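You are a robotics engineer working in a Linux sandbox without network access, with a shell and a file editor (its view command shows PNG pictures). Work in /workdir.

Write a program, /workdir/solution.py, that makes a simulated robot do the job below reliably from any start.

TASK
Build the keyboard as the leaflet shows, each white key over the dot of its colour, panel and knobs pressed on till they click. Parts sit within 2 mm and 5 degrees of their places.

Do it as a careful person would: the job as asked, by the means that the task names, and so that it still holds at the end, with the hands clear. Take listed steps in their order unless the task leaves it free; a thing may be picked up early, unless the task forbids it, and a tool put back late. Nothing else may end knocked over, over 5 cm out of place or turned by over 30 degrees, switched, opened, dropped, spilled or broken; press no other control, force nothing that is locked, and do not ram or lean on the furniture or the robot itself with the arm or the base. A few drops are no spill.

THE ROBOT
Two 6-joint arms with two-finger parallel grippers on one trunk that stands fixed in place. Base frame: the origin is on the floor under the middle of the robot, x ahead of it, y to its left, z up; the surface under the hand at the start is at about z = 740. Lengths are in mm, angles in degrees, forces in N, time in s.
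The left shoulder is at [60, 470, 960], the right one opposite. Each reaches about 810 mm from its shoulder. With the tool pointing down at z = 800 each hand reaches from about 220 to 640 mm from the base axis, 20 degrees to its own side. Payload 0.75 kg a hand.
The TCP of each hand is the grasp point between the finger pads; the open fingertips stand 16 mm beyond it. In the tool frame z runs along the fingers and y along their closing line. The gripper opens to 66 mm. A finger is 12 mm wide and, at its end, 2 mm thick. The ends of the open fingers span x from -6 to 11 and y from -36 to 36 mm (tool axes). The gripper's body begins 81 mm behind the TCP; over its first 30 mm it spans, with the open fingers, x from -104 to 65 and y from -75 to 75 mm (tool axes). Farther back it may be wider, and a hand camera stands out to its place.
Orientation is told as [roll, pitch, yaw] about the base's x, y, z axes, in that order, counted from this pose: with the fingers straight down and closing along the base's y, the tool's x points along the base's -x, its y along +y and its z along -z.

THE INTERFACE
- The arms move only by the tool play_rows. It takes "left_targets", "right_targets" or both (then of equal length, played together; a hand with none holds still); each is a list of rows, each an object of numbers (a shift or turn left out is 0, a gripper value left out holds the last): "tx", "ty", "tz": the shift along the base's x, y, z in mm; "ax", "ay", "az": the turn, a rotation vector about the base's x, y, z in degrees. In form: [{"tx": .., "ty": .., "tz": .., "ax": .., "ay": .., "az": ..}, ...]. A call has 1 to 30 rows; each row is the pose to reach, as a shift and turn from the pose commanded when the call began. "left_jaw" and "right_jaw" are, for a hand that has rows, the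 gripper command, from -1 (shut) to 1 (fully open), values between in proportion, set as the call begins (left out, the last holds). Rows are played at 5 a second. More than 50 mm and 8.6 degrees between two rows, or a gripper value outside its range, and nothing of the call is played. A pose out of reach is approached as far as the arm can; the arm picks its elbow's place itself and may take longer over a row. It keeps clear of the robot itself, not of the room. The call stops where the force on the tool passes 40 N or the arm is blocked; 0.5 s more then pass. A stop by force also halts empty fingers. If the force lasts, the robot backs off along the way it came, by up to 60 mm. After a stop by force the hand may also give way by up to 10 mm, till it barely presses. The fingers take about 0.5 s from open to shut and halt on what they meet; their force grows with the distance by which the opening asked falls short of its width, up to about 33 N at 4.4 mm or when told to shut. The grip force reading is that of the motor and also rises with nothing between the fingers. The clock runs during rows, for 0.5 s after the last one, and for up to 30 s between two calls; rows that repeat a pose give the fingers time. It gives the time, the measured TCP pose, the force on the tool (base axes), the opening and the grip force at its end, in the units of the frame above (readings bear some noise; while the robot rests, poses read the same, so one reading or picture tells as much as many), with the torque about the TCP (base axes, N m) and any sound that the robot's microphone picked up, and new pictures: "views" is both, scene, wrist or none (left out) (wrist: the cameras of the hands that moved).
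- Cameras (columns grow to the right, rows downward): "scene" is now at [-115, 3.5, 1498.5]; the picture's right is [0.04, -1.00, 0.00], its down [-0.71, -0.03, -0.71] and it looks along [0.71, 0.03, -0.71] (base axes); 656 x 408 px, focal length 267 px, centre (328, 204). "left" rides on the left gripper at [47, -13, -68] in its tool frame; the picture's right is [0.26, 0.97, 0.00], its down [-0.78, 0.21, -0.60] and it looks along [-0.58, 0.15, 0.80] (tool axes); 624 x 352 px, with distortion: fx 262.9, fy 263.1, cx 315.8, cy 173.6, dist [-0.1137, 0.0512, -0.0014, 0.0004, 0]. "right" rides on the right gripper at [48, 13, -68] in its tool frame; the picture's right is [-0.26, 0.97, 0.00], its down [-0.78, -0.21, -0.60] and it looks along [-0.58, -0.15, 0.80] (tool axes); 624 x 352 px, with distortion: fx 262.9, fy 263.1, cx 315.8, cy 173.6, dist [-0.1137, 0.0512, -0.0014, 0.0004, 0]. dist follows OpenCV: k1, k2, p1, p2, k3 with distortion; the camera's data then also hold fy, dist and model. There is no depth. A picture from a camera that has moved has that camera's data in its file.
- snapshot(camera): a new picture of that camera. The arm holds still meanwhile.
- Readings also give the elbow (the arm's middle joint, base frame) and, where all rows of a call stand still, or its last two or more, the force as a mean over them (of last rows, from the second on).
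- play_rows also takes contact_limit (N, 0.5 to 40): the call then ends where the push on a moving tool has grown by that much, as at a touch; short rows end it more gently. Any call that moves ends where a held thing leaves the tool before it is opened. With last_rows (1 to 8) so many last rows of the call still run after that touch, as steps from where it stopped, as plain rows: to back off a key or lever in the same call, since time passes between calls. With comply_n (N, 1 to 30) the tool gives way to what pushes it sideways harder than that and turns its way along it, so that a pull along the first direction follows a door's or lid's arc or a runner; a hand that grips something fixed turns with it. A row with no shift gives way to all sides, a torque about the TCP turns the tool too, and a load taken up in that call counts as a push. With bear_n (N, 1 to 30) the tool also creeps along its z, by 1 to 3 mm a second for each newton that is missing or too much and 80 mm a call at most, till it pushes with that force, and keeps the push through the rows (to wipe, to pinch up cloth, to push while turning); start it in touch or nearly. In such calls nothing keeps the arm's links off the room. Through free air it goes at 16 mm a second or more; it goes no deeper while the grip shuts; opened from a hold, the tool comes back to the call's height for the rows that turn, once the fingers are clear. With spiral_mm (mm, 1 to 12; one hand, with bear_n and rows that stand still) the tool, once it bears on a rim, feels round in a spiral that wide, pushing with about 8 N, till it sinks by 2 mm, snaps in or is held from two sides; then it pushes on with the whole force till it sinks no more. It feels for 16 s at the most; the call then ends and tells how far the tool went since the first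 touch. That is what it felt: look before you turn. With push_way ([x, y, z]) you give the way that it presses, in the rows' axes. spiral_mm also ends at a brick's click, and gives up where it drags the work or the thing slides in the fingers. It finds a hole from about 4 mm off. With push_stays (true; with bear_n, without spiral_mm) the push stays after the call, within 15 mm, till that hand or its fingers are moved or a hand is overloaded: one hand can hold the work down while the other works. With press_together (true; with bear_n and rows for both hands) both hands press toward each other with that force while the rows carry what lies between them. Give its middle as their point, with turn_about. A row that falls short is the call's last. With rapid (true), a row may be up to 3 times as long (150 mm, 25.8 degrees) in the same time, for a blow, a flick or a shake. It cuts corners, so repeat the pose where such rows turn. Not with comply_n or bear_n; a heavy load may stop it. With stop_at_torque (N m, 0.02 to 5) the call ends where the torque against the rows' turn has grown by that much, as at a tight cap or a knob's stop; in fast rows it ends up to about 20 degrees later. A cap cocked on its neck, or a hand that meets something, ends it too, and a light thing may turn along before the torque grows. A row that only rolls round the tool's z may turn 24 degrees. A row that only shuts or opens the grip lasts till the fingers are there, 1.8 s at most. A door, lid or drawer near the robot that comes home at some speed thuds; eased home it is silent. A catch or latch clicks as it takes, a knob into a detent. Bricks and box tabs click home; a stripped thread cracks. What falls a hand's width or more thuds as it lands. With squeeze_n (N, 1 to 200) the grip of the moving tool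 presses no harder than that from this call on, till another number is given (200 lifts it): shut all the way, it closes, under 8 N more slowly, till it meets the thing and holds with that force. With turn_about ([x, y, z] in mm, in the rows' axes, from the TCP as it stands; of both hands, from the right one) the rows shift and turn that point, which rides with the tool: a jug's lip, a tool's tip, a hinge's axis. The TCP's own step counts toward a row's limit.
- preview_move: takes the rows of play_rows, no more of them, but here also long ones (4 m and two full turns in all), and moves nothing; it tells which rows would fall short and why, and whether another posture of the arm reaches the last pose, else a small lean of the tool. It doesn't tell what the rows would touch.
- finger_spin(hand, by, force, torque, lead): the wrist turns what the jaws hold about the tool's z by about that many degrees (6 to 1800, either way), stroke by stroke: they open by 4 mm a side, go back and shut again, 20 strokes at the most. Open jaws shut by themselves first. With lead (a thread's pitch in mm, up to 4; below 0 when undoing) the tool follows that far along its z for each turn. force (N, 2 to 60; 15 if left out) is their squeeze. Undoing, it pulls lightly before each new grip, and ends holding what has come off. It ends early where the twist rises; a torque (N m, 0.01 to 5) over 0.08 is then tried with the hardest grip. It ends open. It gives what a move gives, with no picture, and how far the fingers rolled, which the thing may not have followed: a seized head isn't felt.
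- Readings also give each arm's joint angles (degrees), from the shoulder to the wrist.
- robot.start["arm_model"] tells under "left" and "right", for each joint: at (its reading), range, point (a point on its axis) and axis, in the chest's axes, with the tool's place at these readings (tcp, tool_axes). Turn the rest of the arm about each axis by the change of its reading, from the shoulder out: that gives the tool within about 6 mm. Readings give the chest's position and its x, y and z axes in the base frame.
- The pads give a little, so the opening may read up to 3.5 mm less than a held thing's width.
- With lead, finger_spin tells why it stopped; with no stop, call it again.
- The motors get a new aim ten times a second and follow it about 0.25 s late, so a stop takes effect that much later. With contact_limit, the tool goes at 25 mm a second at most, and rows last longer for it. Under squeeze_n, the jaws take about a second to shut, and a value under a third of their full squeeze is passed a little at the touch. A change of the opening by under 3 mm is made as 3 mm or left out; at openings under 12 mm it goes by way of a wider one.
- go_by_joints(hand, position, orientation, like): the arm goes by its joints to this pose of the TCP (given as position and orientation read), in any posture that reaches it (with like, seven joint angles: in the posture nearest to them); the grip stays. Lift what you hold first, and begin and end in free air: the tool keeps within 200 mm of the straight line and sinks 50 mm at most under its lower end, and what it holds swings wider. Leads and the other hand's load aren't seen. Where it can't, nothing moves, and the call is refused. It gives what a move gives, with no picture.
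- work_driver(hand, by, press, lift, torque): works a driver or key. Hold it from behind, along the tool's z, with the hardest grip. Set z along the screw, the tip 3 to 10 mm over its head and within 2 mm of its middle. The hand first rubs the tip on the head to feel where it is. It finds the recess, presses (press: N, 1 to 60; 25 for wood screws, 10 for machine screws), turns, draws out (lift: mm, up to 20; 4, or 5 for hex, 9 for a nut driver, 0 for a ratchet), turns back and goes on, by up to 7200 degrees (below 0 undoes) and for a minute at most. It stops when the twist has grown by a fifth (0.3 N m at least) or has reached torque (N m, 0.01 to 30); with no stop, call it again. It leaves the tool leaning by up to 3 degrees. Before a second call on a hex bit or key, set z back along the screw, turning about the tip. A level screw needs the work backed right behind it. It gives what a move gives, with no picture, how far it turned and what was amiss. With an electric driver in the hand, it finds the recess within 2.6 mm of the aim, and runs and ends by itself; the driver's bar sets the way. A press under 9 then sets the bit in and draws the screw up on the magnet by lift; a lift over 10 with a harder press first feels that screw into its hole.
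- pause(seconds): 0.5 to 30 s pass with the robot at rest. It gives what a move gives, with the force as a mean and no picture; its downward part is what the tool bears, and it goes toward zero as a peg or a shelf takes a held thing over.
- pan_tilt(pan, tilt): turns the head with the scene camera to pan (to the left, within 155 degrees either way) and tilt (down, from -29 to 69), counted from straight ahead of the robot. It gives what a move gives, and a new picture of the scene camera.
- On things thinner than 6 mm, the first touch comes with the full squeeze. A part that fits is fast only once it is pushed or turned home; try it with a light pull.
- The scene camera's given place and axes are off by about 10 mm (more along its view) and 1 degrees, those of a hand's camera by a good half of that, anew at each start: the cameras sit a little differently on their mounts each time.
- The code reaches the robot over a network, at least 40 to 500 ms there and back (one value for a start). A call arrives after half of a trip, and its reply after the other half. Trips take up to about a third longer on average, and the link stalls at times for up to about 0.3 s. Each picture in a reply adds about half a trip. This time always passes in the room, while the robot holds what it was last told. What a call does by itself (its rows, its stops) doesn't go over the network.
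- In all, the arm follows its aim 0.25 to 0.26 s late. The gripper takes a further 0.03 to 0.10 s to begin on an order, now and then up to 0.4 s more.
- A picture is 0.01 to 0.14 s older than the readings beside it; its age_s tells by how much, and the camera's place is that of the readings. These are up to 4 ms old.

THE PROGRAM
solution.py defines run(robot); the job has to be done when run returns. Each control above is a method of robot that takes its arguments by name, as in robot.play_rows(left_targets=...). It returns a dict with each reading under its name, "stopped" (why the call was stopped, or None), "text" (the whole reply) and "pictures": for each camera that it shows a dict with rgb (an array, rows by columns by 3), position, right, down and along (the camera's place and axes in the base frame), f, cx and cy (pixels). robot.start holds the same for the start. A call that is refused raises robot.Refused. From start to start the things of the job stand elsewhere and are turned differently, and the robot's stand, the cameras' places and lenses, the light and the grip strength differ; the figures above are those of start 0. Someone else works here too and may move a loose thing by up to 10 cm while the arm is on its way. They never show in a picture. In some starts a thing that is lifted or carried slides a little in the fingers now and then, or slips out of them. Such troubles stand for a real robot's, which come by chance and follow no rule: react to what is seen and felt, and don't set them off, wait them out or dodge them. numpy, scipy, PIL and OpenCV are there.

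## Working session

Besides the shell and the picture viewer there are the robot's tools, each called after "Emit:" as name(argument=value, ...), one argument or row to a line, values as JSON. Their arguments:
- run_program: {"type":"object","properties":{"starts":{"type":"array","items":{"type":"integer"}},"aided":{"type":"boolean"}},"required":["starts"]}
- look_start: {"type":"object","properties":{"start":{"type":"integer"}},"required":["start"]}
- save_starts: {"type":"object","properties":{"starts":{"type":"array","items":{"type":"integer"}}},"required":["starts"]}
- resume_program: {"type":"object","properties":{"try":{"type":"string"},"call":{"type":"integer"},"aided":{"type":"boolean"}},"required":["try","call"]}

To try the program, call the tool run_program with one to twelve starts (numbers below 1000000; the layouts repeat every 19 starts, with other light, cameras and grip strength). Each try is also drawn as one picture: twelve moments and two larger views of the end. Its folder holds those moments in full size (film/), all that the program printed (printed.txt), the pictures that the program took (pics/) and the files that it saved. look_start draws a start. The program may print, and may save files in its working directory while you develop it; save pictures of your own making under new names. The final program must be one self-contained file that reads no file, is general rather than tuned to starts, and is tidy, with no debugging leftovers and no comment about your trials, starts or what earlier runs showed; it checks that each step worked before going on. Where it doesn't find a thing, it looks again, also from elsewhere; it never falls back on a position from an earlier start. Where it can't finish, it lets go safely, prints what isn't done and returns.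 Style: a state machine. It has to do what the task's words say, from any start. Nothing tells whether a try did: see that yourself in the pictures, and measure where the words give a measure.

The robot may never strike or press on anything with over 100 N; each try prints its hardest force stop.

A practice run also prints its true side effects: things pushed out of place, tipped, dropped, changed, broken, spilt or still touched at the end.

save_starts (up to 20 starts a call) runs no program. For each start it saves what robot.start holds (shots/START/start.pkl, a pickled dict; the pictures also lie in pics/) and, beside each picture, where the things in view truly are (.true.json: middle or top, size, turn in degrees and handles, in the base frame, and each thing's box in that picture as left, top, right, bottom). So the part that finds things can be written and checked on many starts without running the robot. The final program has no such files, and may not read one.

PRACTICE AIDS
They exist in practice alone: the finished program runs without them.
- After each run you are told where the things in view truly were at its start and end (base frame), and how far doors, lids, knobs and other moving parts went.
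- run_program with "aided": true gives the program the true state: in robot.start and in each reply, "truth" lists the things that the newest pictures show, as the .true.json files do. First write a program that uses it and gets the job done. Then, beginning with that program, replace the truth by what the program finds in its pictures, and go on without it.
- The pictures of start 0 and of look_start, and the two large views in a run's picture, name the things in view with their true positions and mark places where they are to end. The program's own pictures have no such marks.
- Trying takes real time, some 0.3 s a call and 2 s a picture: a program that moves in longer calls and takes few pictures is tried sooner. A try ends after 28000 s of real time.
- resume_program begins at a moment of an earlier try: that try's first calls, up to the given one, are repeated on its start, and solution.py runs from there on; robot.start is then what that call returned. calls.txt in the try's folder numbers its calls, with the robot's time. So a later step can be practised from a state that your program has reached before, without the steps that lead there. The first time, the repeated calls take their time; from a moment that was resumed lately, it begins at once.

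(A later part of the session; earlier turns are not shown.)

```bash
cd /workdir; ls; wc -l src/*.py; ls runs | tail -5; cat tools/build.sh; cat tools/ed.py
```

```text
__pycache__
exp
pics
runs
shots
solution.py
src
start0
tools
v
    15 src/00_head.py
    55 src/10_frames.py
    95 src/20_shapes.py
    43 src/25_parts.py
   187 src/30_views.py
   289 src/40_arm.py
    81 src/50_calibration.py
   387 src/60_finding.py
   347 src/70_planning.py
    85 src/75_fallen.py
   571 src/80_builder.py
  2155 total
021_start120
021_start122
021_start125
021_start126
021_start132
#!/bin/bash
# build.sh [experiment file]: joins src (and an experiment) into solution.py
cd /workdir; cat src/*.py $1 > solution.py; python3 -m py_compile solution.py && wc -l solution.py
import os; os.chdir('/workdir')
A,C,F,P,B,V,D,S,K='src/40_arm.py','src/50_calibration.py','src/60_finding.py','src/70_planning.py','src/80_builder.py','src/30_views.py','exp/dev.py','src/20_shapes.py','src/25_parts.py'
def sub(path,old,new,count=1):
    s=open(path).read(); assert s.count(old)>=1,(path,old); open(path,'w').write(s.replace(old,new,count))
def cut(path,start,end,new):
    s=open(path).read(); i=s.index(start); j=s.index(end,i); open(path,'w').write(s[:i]+new+s[j:])
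```

```bash
cd /workdir; cat src/80_builder.py
```

```text
# ---------------------------------------------------------------- the state machine

LOOK_AXES = np.array([turn('z', yaw) @ turn('x', roll) @ hand_axes(0, lean) for yaw in range(-180, 180, 15)
                      for roll in (-26, -13, 0, 13, 26) for lean in (-15, 0, 13, 27, 42)])
CASE_SIGHTS = ((-150, 40, 210), (-90, 10, 190), (0, -10, 190), (-30, 20, 230), (-120, 45, 150), (150, 40, 170))
SURVEY = [(-75, 0), (-50, -165), (-50, -290), (-30, -410), (130, -410), (130, -290), (140, -165), (190, 10),
          (150, 215), (130, 335), (120, 460), (-50, 460), (-50, 335), (-60, 200)]
PECKS = [(0, 0), (0, 0), (0.8, 0), (-0.8, 0), (0, 0.6), (0, -0.6), (1.6, 0), (-1.6, 0)]
# How far a part may sit from where it was pinched: along, across and in depth, then turned about these.
PLAY = {STRIP: (2, 0.2, 1.1, 0.1, 0.6, 0.8), WHEEL: (2, 0.2, 0.1, 0.1, 0.06, 0.8), KNOB: (2, 0.2, 0.6, 0.3, 0.45, 0.8)}


class Load:
    """A part in the fingers. `held` is its pose in the tool's frame."""

    def __init__(self, thing, grip, tool):
        self.shape, self.sure, self.site, self.width = thing.shape, thing.sure, grip['site'], grip['width']
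        self.origin = thing.pose
        self.fits, self.skewed = np.isfinite(grip['fitting']) and grip['cost'] < SKEWED, grip['cost'] >= SKEWED
        self.about_site = (STRIP_CLOSE_UP if self.shape is STRIP else self.shape).moved(inv(self.site))
        seen = inv(tool) @ thing.pose @ self.site
        square = Rotation.align_vectors([(0, np.sign(seen[1, 1]), 0)], [seen[:3, 1]])[0].as_matrix()
        self.guesses = [frame(seen[:3, 3] * (1, 0, 1), square @ seen[:3, :3])] + [seen @ shift(y=-seen[1, 3] * seen[1, 1])] * int(self.skewed)
        self.held = self.guesses[0] @ inv(self.site)

    def measure(self, view, tool):
        """Finds how the part sits in the fingers, whether as it was taken or slid. Tells how sure that is."""
        sights = [(view, self.about_site, ())]
        firm = np.array((6, 1.5, 2, 1, 4, 2.5) if self.skewed else PLAY.get(self.shape, (2, 0.2, 0.6, 0.3, 1.5, 0.8)))
        loose = np.maximum(firm, (8, 0, 2.5, 0, 2.5 if self.shape is KNOB else 8, 0))
        best = max((best_fit(sights, tool @ guess, firm, firm * 0.6, 6) for guess in self.guesses), key=lambda fit: fit.merit)
        if best.share < 0.75 or best.ends < 0.6:
            latest = best_fit(sights, tool @ self.held @ self.site, firm, firm * 0.6, 4)
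            slid = best_fit(sights, tool @ self.guesses[0], loose, loose * 0.6, 16)
            best = max(((best, 1), (latest, 0.92), (slid, 0.83 * (slid.share > 0.45))), key=lambda pair: pair[0].merit * pair[1])[0]
        self.fit = best
        if best.share > 0.35:
            self.held = inv(tool) @ best.pose @ inv(self.site)
        return best.share


class Builder:
    """Each state does one thing, checks it, and returns the state that follows."""

    def __init__(self, robot):
        self.robot, self.steps = robot, list(STEPS)
        self.arms = [Arm(robot, side) for side in ('left', 'right')]
        self.arm, self.random = self.arms[1], np.random.default_rng(0)
        self.bench = self.case = self.slot = self.thing = self.grip = self.plan = self.search = self.views = None
        self.tries = self.pecks = self.presses = self.stops = self.clicks = 0
        self.placed = False

    def run(self):
        state = self.calibrate
        while state is not None:
            try:
                state = state()
            except (Blocked, self.robot.Refused) as trouble:
                print('stopped:', trouble)
                self.stops += 1
                state = self.back_off if self.stops < 8 else self.give_up if self.stops < 12 else None

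    @property
    def step(self):
        return self.steps[0]

    @property
    def clicked(self):
        return sum(arm.clicks for arm in self.arms) > self.clicks

    def use(self, arm):
        self.arms[1 - self.arms.index(arm)].park()
        self.arm = arm

    def look(self, target, distance, slant=5.0, along=None, arm=None, near=None, whim=0.0):
        """A view of a point from about that far and that slant, and across a given line."""
        relief, offers = Relief(self.bench), []
        for other in self.arms if arm is None else [arm]:
            tools, rays = other.looking(target, distance, LOOK_AXES)
            costs = relief.cost(other, tools, [OPEN], 35) + np.abs(np.degrees(np.arccos(-rays[:, 2])) - slant) / 12
            costs += np.abs(other.solve(tools) - (other.joints if near is None else near)).max(1) / 100 + 0.5 * (other is not self.arm)
            costs += whim * self.random.random(len(costs))
            if along is not None:
                costs += 2 * np.abs(tools[:, :3, 1] @ along) + 3 * np.abs(rays @ along)
            offers.append((costs.min(), other, tools[costs.argmin()]))
        cost, arm, tool = min(offers, key=lambda offer: offer[0])
        if np.isinf(cost):
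            return self.look(target, distance + 40, slant, along) if distance < 450 else self.arm.view()
        self.use(arm)
        arm.travel(tool, width=OPEN, rest=2, views='wrist')
        return arm.view()

    # -------- getting ready

    def calibrate(self):
        """Finds the case, and from it and the fingers how the cameras and joints really stand."""
        for arm in self.arms:
            arm.park()
        for pan, tilt in ((0, 48), (-20, 42), (20, 42), (0, 35)):
            picture = self.robot.pan_tilt(pan=pan, tilt=tilt)['pictures']['scene']
            case = spot_case(View(picture, frame(picture['position'], np.c_[picture['right'], picture['down'], picture['along']])))
            if case is not None:
                break
        else:
            return self.give_up
        calibration = Calibration(self.arms, case)
        for arm in self.arms:
            self.use(arm)
            if not (self.find_mount(arm, case[0, 3] + 64) and self.sight_case(arm, calibration) >= 4):
                return self.give_up
        self.bench = Bench(calibration.case)
        return self.survey

    def find_mount(self, arm, x):
        for y in (330, 200, 420):
            spot = np.array([x, -y * arm.sign, MAT_Z])
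            axes = hand_axes(heading(spot - arm.shoulder) - 90 * arm.sign, 10)
            arm.travel(arm.looking(spot, 230, axes)[0], width=OPEN, views='wrist')
            views = [arm.view()]
            for width in (42, 22):
                arm.grip(width, 3, views='wrist')
                views.append(arm.view())
            if fit_mount(arm, views):
                return True
        return False

    def sight_case(self, arm, calibration):
        """Looks at the case from several postures. Tells in how many it was found."""
        count = 0
        for k, (yaw, lean, distance) in enumerate(CASE_SIGHTS * 2):
            if k >= len(CASE_SIGHTS) <= count + 1:
                break
            middle = apply(calibration.case, (64, 23, 15))
            way = heading(middle - arm.shoulder)
            tools = np.array([arm.looking(middle, distance + 40 * (k >= len(CASE_SIGHTS)), turn('z', way) @ turn('y', -back)
                                          @ hand_axes(yaw * arm.sign, lean))[0] for back in range(0, 50, 4)])
            tools = tools[arm.strain(tools, 20) < 1]
            if len(tools):
                arm.travel(tools[0], width=OPEN, rest=2, views='wrist')
                view = arm.view()
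                fit = fit_case_from_afar(view, calibration.case)
                if fit.share > 0.45:
                    calibration.add(arm, view, fit)
                    calibration.solve()
                    count += 1
        return count

    def survey(self):
        for x, y in SURVEY:
            self.bench.observe(self.look(apply(self.bench.mat, (x, y, 0)), 320))
        visited = [self.arm.tool[:3, 3]]
        while len(visited) < 14:
            places = [place for place in self.bench.doubts() if all(norm(place - old) > 45 for old in visited)]
            if not places:
                break
            visited.append(min(places, key=lambda place: norm(place - visited[-1])))
            self.bench.observe(self.look(visited[-1], 185, 15))
        return self.next_step

    # -------- finding and taking a part

    def next_step(self):
        self.thing, self.search, self.placed, self.bench.failed = None, None, False, []
        self.tries = self.stops = 0
        return self.choose if self.steps else self.finish

    def candidates(self):
        things = [thing for thing in self.bench.things if thing.shape is self.step.shape and thing.sure]
        return things or [thing for thing in self.bench.things if not thing.sure and self.step.shape in WHITE_KEYS]

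    def choose(self):
        """Picks the part and the arm. Of like parts, one that lies awkwardly goes first, while the case is still low."""
        self.tries += 1
        if self.tries > 16:
            return self.give_up
        offers = [(*Planner(self.arms, self.bench, self.step, thing).first_grip(), thing) for thing in self.candidates()]
        offers = [offer for offer in offers if np.isfinite(offer[0])]
        if not offers:
            return self.find
        _, arm, self.grip, self.thing = min(offers, key=lambda offer: (
            offer[0] - 100 * (offer[0] > SKEWED) - 5 * offer[3].rank + 0.4 * (offer[1] is not self.arm)))
        self.use(arm)
        return self.inspect

    def places_to_search(self):
        """Places and distances to look from; None stands for the inside of the case."""
        for _ in range(2):
            if self.thing is not None:
                yield self.thing.middle, 300
                if CASE_BASE.depth(apply(inv(self.bench.case), self.thing.middle) * (1, 1, 0) - (0, 0, 5)) > -50:
                    yield None, None
                yield self.thing.middle, 300
            yield from [(thing.middle, 200) for thing in self.candidates()]
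            yield from [(place, 190) for place in self.bench.odd_places()[:6]]
            yield from [(apply(self.bench.mat, (*self.random.normal(point, 25), 0)), 280) for point in SURVEY]
            yield None, None
            yield from [(place, 160) for place in self.bench.odd_places()[:6]]

    def find(self):
        """Looks again: where the part was, at patches that nothing explains, then everywhere."""
        self.search = self.search or self.places_to_search()
        for place, distance in self.search:
            if place is None:
                return self.rummage
            self.bench.observe(self.look(place, distance, 15, whim=2))
            if self.candidates():
                return self.choose
        return self.give_up

    def rummage(self):
        """Looks into the case from four sides for a part that has fallen there."""
        bench, views = self.bench, []
        shape, sure = (self.step.shape, True) if self.thing is None else (self.thing.shape, self.thing.sure)
        bench.things = [thing for thing in bench.things if not thing.fallen]
        self.tries, self.placed, self.case = self.tries + 1, False, bench.case
        for x, y in ((15, -45), (110, -45), (110, 90), (15, 90)):
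            view = self.look(apply(bench.case, (x, y, 15)), 220, 20, whim=1.5)
            if self.find_case(view, []):
                view.pose = bench.case @ inv(self.case) @ view.pose
                views.append(view)
        if len(views) > 1:
            slots = self.step.slots[:2 * (shape is self.step.shape)]
            fit = Rummage(bench, shape, views).find(bench.case @ slots)
            found = fit.share > 0.4 and fit.ends > 0.25
            for slot in slots:
                if found and self.tries < 12 and seating(shape, inv(bench.case @ slot) @ fit.pose)[0] < 2 and fit.pose[2, 2] > 0.95:
                    self.slot, self.placed = slot, True
                    return self.check
            bench.things += [Thing(shape, fit.pose, fit.share, sure, fallen=True)] * int(found)
        return self.choose

    def inspect(self):
        """Looks at the part from the side, then from just above the grip, and measures it in both views."""
        arm, thing = self.arm, self.thing
        along, slant = (thing.pose @ self.grip['site'])[:3, 0], 24
        if thing.shape is KNOB:
            along, slant = (None, 24) if abs(thing.pose[2, 2]) > 0.8 else (thing.pose[:3, 0], 36)
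        side = self.look(thing.middle, max(170, 1.25 * norm(thing.shape.high - thing.shape.low)), slant, along, arm,
                         arm.solve(thing.pose @ self.grip['pose']), whim=0.3 * (self.tries - 1))
        self.bench.observe(side)
        thing = min(self.candidates(), key=lambda other: norm(other.middle - self.thing.middle), default=None)
        if thing is None or norm(thing.middle - self.thing.middle) > 15 or not self.replan(thing):
            return self.choose
        relief = Relief(self.bench)
        tools = np.array([shift(z=rise) for rise in (28, 40, 55, 70)]) @ thing.pose @ self.grip['pose']
        hover = tools[np.argmin(relief.cost(arm, tools, [OPEN]).clip(0, 9) + np.arange(4) * 0.7)]
        arm.travel(hover, rest=2, views='wrist')
        above = arm.view()
        if not self.bench.measure(thing, side, above):
            if thing.fallen:
                return self.rummage
            self.bench.observe(above)
            return self.choose
        planned = thing.pose @ self.grip['pose']
        if not self.replan(thing):
            return self.choose
        if norm(untwist(inv(planned) @ thing.pose @ self.grip['pose'])[3:]) > 12:
            arm.travel(shift(z=30) @ thing.pose @ self.grip['pose'], width=self.grip['opening'])
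        return self.pick

    def replan(self, thing):
        """Plans the grip anew for a thing that was seen better. Tells whether it is still this arm's job."""
        cost, arm, self.grip = Planner(self.arms, self.bench, self.step, thing).first_grip(self.arm, self.thing.pose @ self.grip['pose'])
        self.thing = thing
        return arm is self.arm and np.isfinite(cost)

    def close_on(self, arm, thing, grip):
        """Sinks onto a thing and shuts the fingers. Tells whether they hold it."""
        up = (thing.pose @ grip['site'])[:3, 2]
        start = shift(*11 * up) @ thing.pose @ grip['pose']
        arm.poise(start, -up, width=grip['opening'])
        arm.sink(start, 11, -up)
        load = Load(thing, grip, arm.tool)
        arm.grip(0, 5)
        if grip['width'] - 5 < arm.width < grip['width'] + (8 if load.skewed else 3):
            arm.load = load
        else:
            arm.grip(grip['opening'], 3)
        return arm.load is not None

    def pick(self):
        arm, thing = self.arm, self.thing
        if self.close_on(arm, thing, self.grip):
            self.bench.take(thing)
        else:
            self.bench.failed.append((arm, self.grip['pose']))
        arm.line(shift(*32 * (thing.pose @ self.grip['site'])[:3, 2]) @ arm.tool, 8.0, learn=0, rest=2,
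                 views='wrist' if arm.load else 'none')
        if arm.load is None:
            return self.choose
        arm.load.measure(arm.view(), arm.tool)
        return self.carry

    # -------- with a part in the fingers

    def planner(self):
        load = self.arm.load
        return Planner(self.arms, self.bench, self.step, Thing(load.shape, self.arm.tool @ load.held, 1, load.sure))

    def carry(self):
        """Decides where the part goes from this grip: to its place, to a better spot, or to the other hand."""
        arm, load = self.arm, self.arm.load
        if not arm.holding:
            return self.lost
        planner, grip = self.planner(), inv(load.held)
        if load.fits and load.sure and load.shape is self.step.shape:
            cost, slot, _ = planner.placing(arm, self.step.slots)
            if np.isfinite(cost):
                self.slot = self.step.slots[int(slot)]
                return self.approach
            self.bench.failed.append((arm, grip))
        self.plan = planner.staging(arm, grip, load.width, *planner.good_spots())[1]
        if self.plan is not None:
            return self.stage
        upright = load.site[2, 2] > 0.7
        if load.shape is not KNOB and not (upright and load.skewed):
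            cost, *self.plan = planner.hand_over(arm, grip, load.width)
            if np.isfinite(cost):
                return self.hand_over
        self.plan = self.any_spot()
        return self.stage

    def any_spot(self):
        """Some place to lay the part down: a free spot on the mat, or else where it came from."""
        arm, load, planner = self.arm, self.arm.load, self.planner()
        for tip in [RIGHTING] * int(load.shape is KNOB and load.site[2, 2] < 0.7) + [0]:
            spot = planner.staging(arm, inv(load.held), load.width, *planner.spots_as_held(load.site, tip))[1]
            if spot is not None:
                return spot
        return load.origin

    def stage(self):
        """Lays the part on the mat, to be taken again."""
        arm, load = self.arm, self.arm.load
        above = shift(z=26) @ self.plan @ inv(load.held)
        arm.poise(above, lead=arm.route(shift(z=10) @ above))
        lag = arm.sink(above, 26) if arm.holding else 0
        if not arm.holding:
            return self.lost
        if lag > 9 and self.tries < 16:
            self.tries += 2
            self.bench.hints.append((apply(self.plan, load.shape.middle), 100))
            arm.line(above, learn=0)
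            return self.carry
        self.let_go(arm, 12)
        self.thing = Thing(load.shape, self.bench.settled(load.shape, self.plan, 25)[0], 0.75, load.sure, 200)
        self.bench.things.append(self.thing)
        arm.line(shift(z=30) @ arm.tool, learn=0)
        return self.choose

    def let_go(self, arm, gap):
        arm.grip(min(arm.load.width + gap, OPEN), 3)
        arm.load = None

    def hand_over(self):
        giver, taker = self.arm, self.arms[1 - self.arms.index(self.arm)]
        load, (pose, grip) = giver.load, self.plan
        giver.travel(pose @ inv(load.held), rest=2, views='wrist')
        if not giver.holding:
            return self.lost
        load.measure(giver.view(), giver.tool)
        pose = giver.tool @ load.held
        ready = shift(*35 * (pose @ grip['site'])[:3, 2]) @ pose @ grip['pose']
        afar = ready @ shift(z=-70) if np.isfinite(taker.strain(ready @ shift(z=-70), 0)) else ready
        taker.follow(taker.route(afar) + taker.straight(afar, ready, 15.0), rest=2, width=OPEN * 0.7, views='wrist')
        view = taker.view()
        giver.mask_fingers(view)
        fit = best_fit([(view, load.shape, ())], pose, (3, 3, 3, 2, 2, 2), (2, 2, 2, 1, 1, 1), 10)
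        if not self.close_on(taker, Thing(load.shape, fit.pose if fit.share > 0.4 else pose, 1, load.sure, square=False), grip):
            taker.line(ready)
            taker.line(afar)
            taker.park()
            self.bench.failed.append((taker, grip['pose']))
            self.tries += 2
            return self.carry if self.tries < 16 else self.give_up
        self.let_go(giver, 12)
        giver.line(giver.tool @ shift(z=-70))
        self.use(taker)
        taker.load.origin = load.origin
        taker.grip(0, 1, views='wrist')
        taker.load.fits = False
        taker.load.measure(taker.view(), taker.tool)
        return self.carry

    def lost(self):
        """The part has left the fingers: it is looked for under the hand and along the way."""
        self.thing = Thing(self.arm.load.shape, shift(*self.arm.tool[:2, 3], MAT_Z), 0, self.arm.load.sure)
        self.arm.load, self.search = None, None
        return self.find

    # -------- fitting a part

    def goal(self, height, aside=(0, 0)):
        """The tool's pose with the part over its slot, moved level by `aside` along and across the fingers."""
        tool = self.case @ self.slot @ shift(z=height) @ inv(self.arm.load.held)
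        across = tool[:3, 1]
        return shift(*aside[0] * np.cross(across, DOWNWARD) + aside[1] * across) @ tool

    def find_case(self, view, others):
        """Measures the case in a close view, and notes it if it has been moved. Tells whether it was found."""
        case = self.bench.fit_case(view, self.case, others)
        if case is not None:
            self.case = case
            if norm(apply(case, CASE_BASE.corners)[:, :2] - apply(self.bench.case, CASE_BASE.corners)[:, :2]).max() > 4:
                self.bench.move_case(case)
        return case is not None

    def sight(self):
        """Measures the held part and the case in one picture. Tells whether the case was found."""
        arm, view = self.arm, self.arm.view()
        arm.load.measure(view, arm.tool)
        return self.find_case(view, [(arm.load.shape, arm.tool @ arm.load.held)])

    def approach(self):
        arm, self.case = self.arm, self.bench.case
        self.pecks, self.presses, self.clicks = 0, 0, sum(arm.clicks for arm in self.arms)
        arm.travel(self.goal(self.step.entry + 10), rest=2, views='wrist')
        if not arm.holding:
            return self.lost
        return self.peck if self.sight() else self.relocate

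    def relocate(self):
        """The case isn't where it was: it is looked for from higher up."""
        arm = self.arm
        self.tries += 2
        arm.line(shift(z=60) @ arm.tool, rest=2, views='wrist')
        view = arm.view()
        view.free[view.paint(np.zeros_like(view.free), arm.load.shape, arm.tool @ arm.load.held) > 0] = 0
        fit = fit_case_from_afar(view, self.bench.case)
        if fit.share > 0.35 and norm(untwist(inv(self.bench.case) @ fit.pose)) > 4:
            self.bench.move_case(fit.pose)
        else:
            self.bench.failed.append((arm, inv(arm.load.held)))
            arm.load.fits = False
        return self.carry

    def peck(self):
        """Lowers the part a little way onto its pins; the depth that it reaches tells whether they went in."""
        arm, step, load = self.arm, self.step, self.arm.load
        cost, _, release = self.planner().placing(arm, [self.slot])
        if np.isinf(cost) or self.pecks == len(PECKS):
            self.bench.failed.append((arm, inv(load.held)))
            load.fits = False
            return self.carry
        goal, probe = self.goal(step.entry, PECKS[self.pecks]), max(release, step.meet - 4.5)
        arm.poise(goal)
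        lag = arm.sink(goal, step.entry - probe, views='wrist')
        self.pecks += 1
        for depth in (probe, release):
            if not arm.holding:
                return self.lost
            self.sight()
            aside, rise = seating(step.shape, inv(self.case @ self.slot) @ arm.tool @ load.held)
            if not self.clicked and (lag > 2.5 or rise > (depth + step.meet) / 2 + 0.3 or aside > 2.5):
                break
            rest = 0 if self.clicked or depth == release else max(min(rise, probe + lag) - release, 0)
            if rest > 0.5:
                arm.deepen(rest, views='wrist' if rest > 3 else 'none')
            if rest <= 3:
                return self.release
        arm.line(shift(z=step.entry - min(rise, probe + lag) + 10) @ arm.tool, 6.0, learn=0)
        return self.peck

    def release(self):
        arm = self.arm
        self.let_go(arm, 7)
        self.placed = True
        arm.line(shift(z=32) @ arm.tool, 8.0, learn=0)
        return self.press if self.step.forces and not self.clicked else self.check

    def bear(self, arm, forces):
        """Presses harder and harder till something clicks, steering against any drift, then eases off."""
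        start = arm.tool
        try:
            for force in forces:
                drift = apply(arm.tool, TIP) - apply(start, TIP)
                if self.clicked or norm(drift[:2]) > 5:
                    break
                arm.press(shift(*-drift[:2]) @ start, force)
        except Blocked:
            pass
        arm.press(arm.tool, 0)

    def press(self):
        """Presses the part home with the shut fingertips."""
        step, slot = self.step, self.case @ self.slot
        points = PRESS_POINTS.get(step.shape, [step.shape.middle[:2]])
        point = apply(slot, (*points[self.presses % len(points)], step.shape.high[2]))
        self.presses += 1
        leans = np.array([hand_axes(yaw, lean) for yaw in range(0, 360, 15) for lean in range(0, 43, 7)])
        tools, relief = shift(*point) @ leans @ shift(0.6, 0, -TIP[2]), Relief(self.bench)
        costs = [relief.cost(arm, shift(z=1) @ tools, [0]) + 4 * (1 + tools[:, 2, 2]) + (arm is not self.arm)
                 + np.abs(arm.solve(tools) - arm.joints).max(1) / 150 + arm.solve(tools)[:, 1].clip(58) / 4 for arm in self.arms]
        which, k = np.unravel_index(np.argmin(costs), np.shape(costs))
        arm, above = self.arms[which], shift(z=step.meet) @ tools[k]
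        self.use(arm)
        arm.poise(above, lead=arm.route(shift(z=20) @ above), width=0)
        arm.sink(above, step.meet)
        self.bear(arm, step.forces or (4,))
        arm.line(shift(z=30) @ arm.tool, 8.0, learn=0)
        return self.press if step.forces and not self.clicked and self.presses % 3 else self.check

    def check(self):
        """Looks whether the part sits in its place: from where the hand is, and in doubt from other sides."""
        step, self.views = self.step, []
        self.arm.grip(OPEN, 3, views='wrist')
        for attempt in range(3):
            view = self.arm.view() if not attempt else self.look(
                apply(self.case @ self.slot, step.shape.middle), 150, 35, self.case[:3, :3] @ longest(step.shape), whim=1.5)
            self.views.append(view)
            if self.find_case(view, [(step.shape, self.case @ self.slot)]):
                seated = self.bench.seated(view, step.shape, self.slot, self.case)
                if (self.clicked or seated and attempt) if step.forces else seated:
                    return self.done
        return self.done if step.forces and self.clicked else self.mend

    def done(self):
        self.bench.install(self.step.shape, self.slot)
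        print(self.steps.pop(0).name, 'is in its place')
        return self.next_step

    def mend(self):
        """A part that stands high on its pins is pressed down; one that lies astray is taken up again."""
        step, slot = self.step, self.case @ self.slot
        sights = [(view, step.shape, self.bench.surroundings(self.case)) for view in self.views]
        spread = freedom(step.shape, self.slot, 5, 8, 8, 5)
        fit = best_fit(sights, shift(z=step.meet / 2) @ slot, spread, spread * 0.6, 30, (8, 5, 4, 3))
        aside, rise = seating(step.shape, inv(slot) @ fit.pose)
        self.search, self.thing = None, Thing(step.shape, fit.pose, fit.share, fallen=True)
        if fit.share < 0.35 or aside > 2.5:
            return self.rummage
        if self.presses < (6 if step.forces else 1):
            return self.press
        if rise < (6 if step.forces else 2):
            return self.done
        self.placed = False
        self.bench.things.append(self.thing)
        return self.choose

    # -------- ending

    def back_off(self):
        """After a stop: up and away from whatever was met."""
        arm = self.arm
        if self.bench is None:
            return self.calibrate
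        if arm.load is not None and not arm.holding:
            return self.lost
        if self.grip is not None:
            self.bench.failed.append((arm, self.grip['pose']))
        arm.line(arm.lifted(arm.tool), learn=0)
        if self.placed:
            return self.check
        if arm.load is not None:
            return self.carry
        return self.choose if self.steps else self.finish

    def give_up(self):
        print('not done:', ', '.join(step.name for step in self.steps))
        if self.arm.holding:
            self.plan = self.any_spot()
            self.stage()
        return self.finish

    def finish(self):
        for arm in sorted(self.arms, key=lambda arm: arm is not self.arm):
            arm.park()


def run(robot):
    Builder(robot).run()
```

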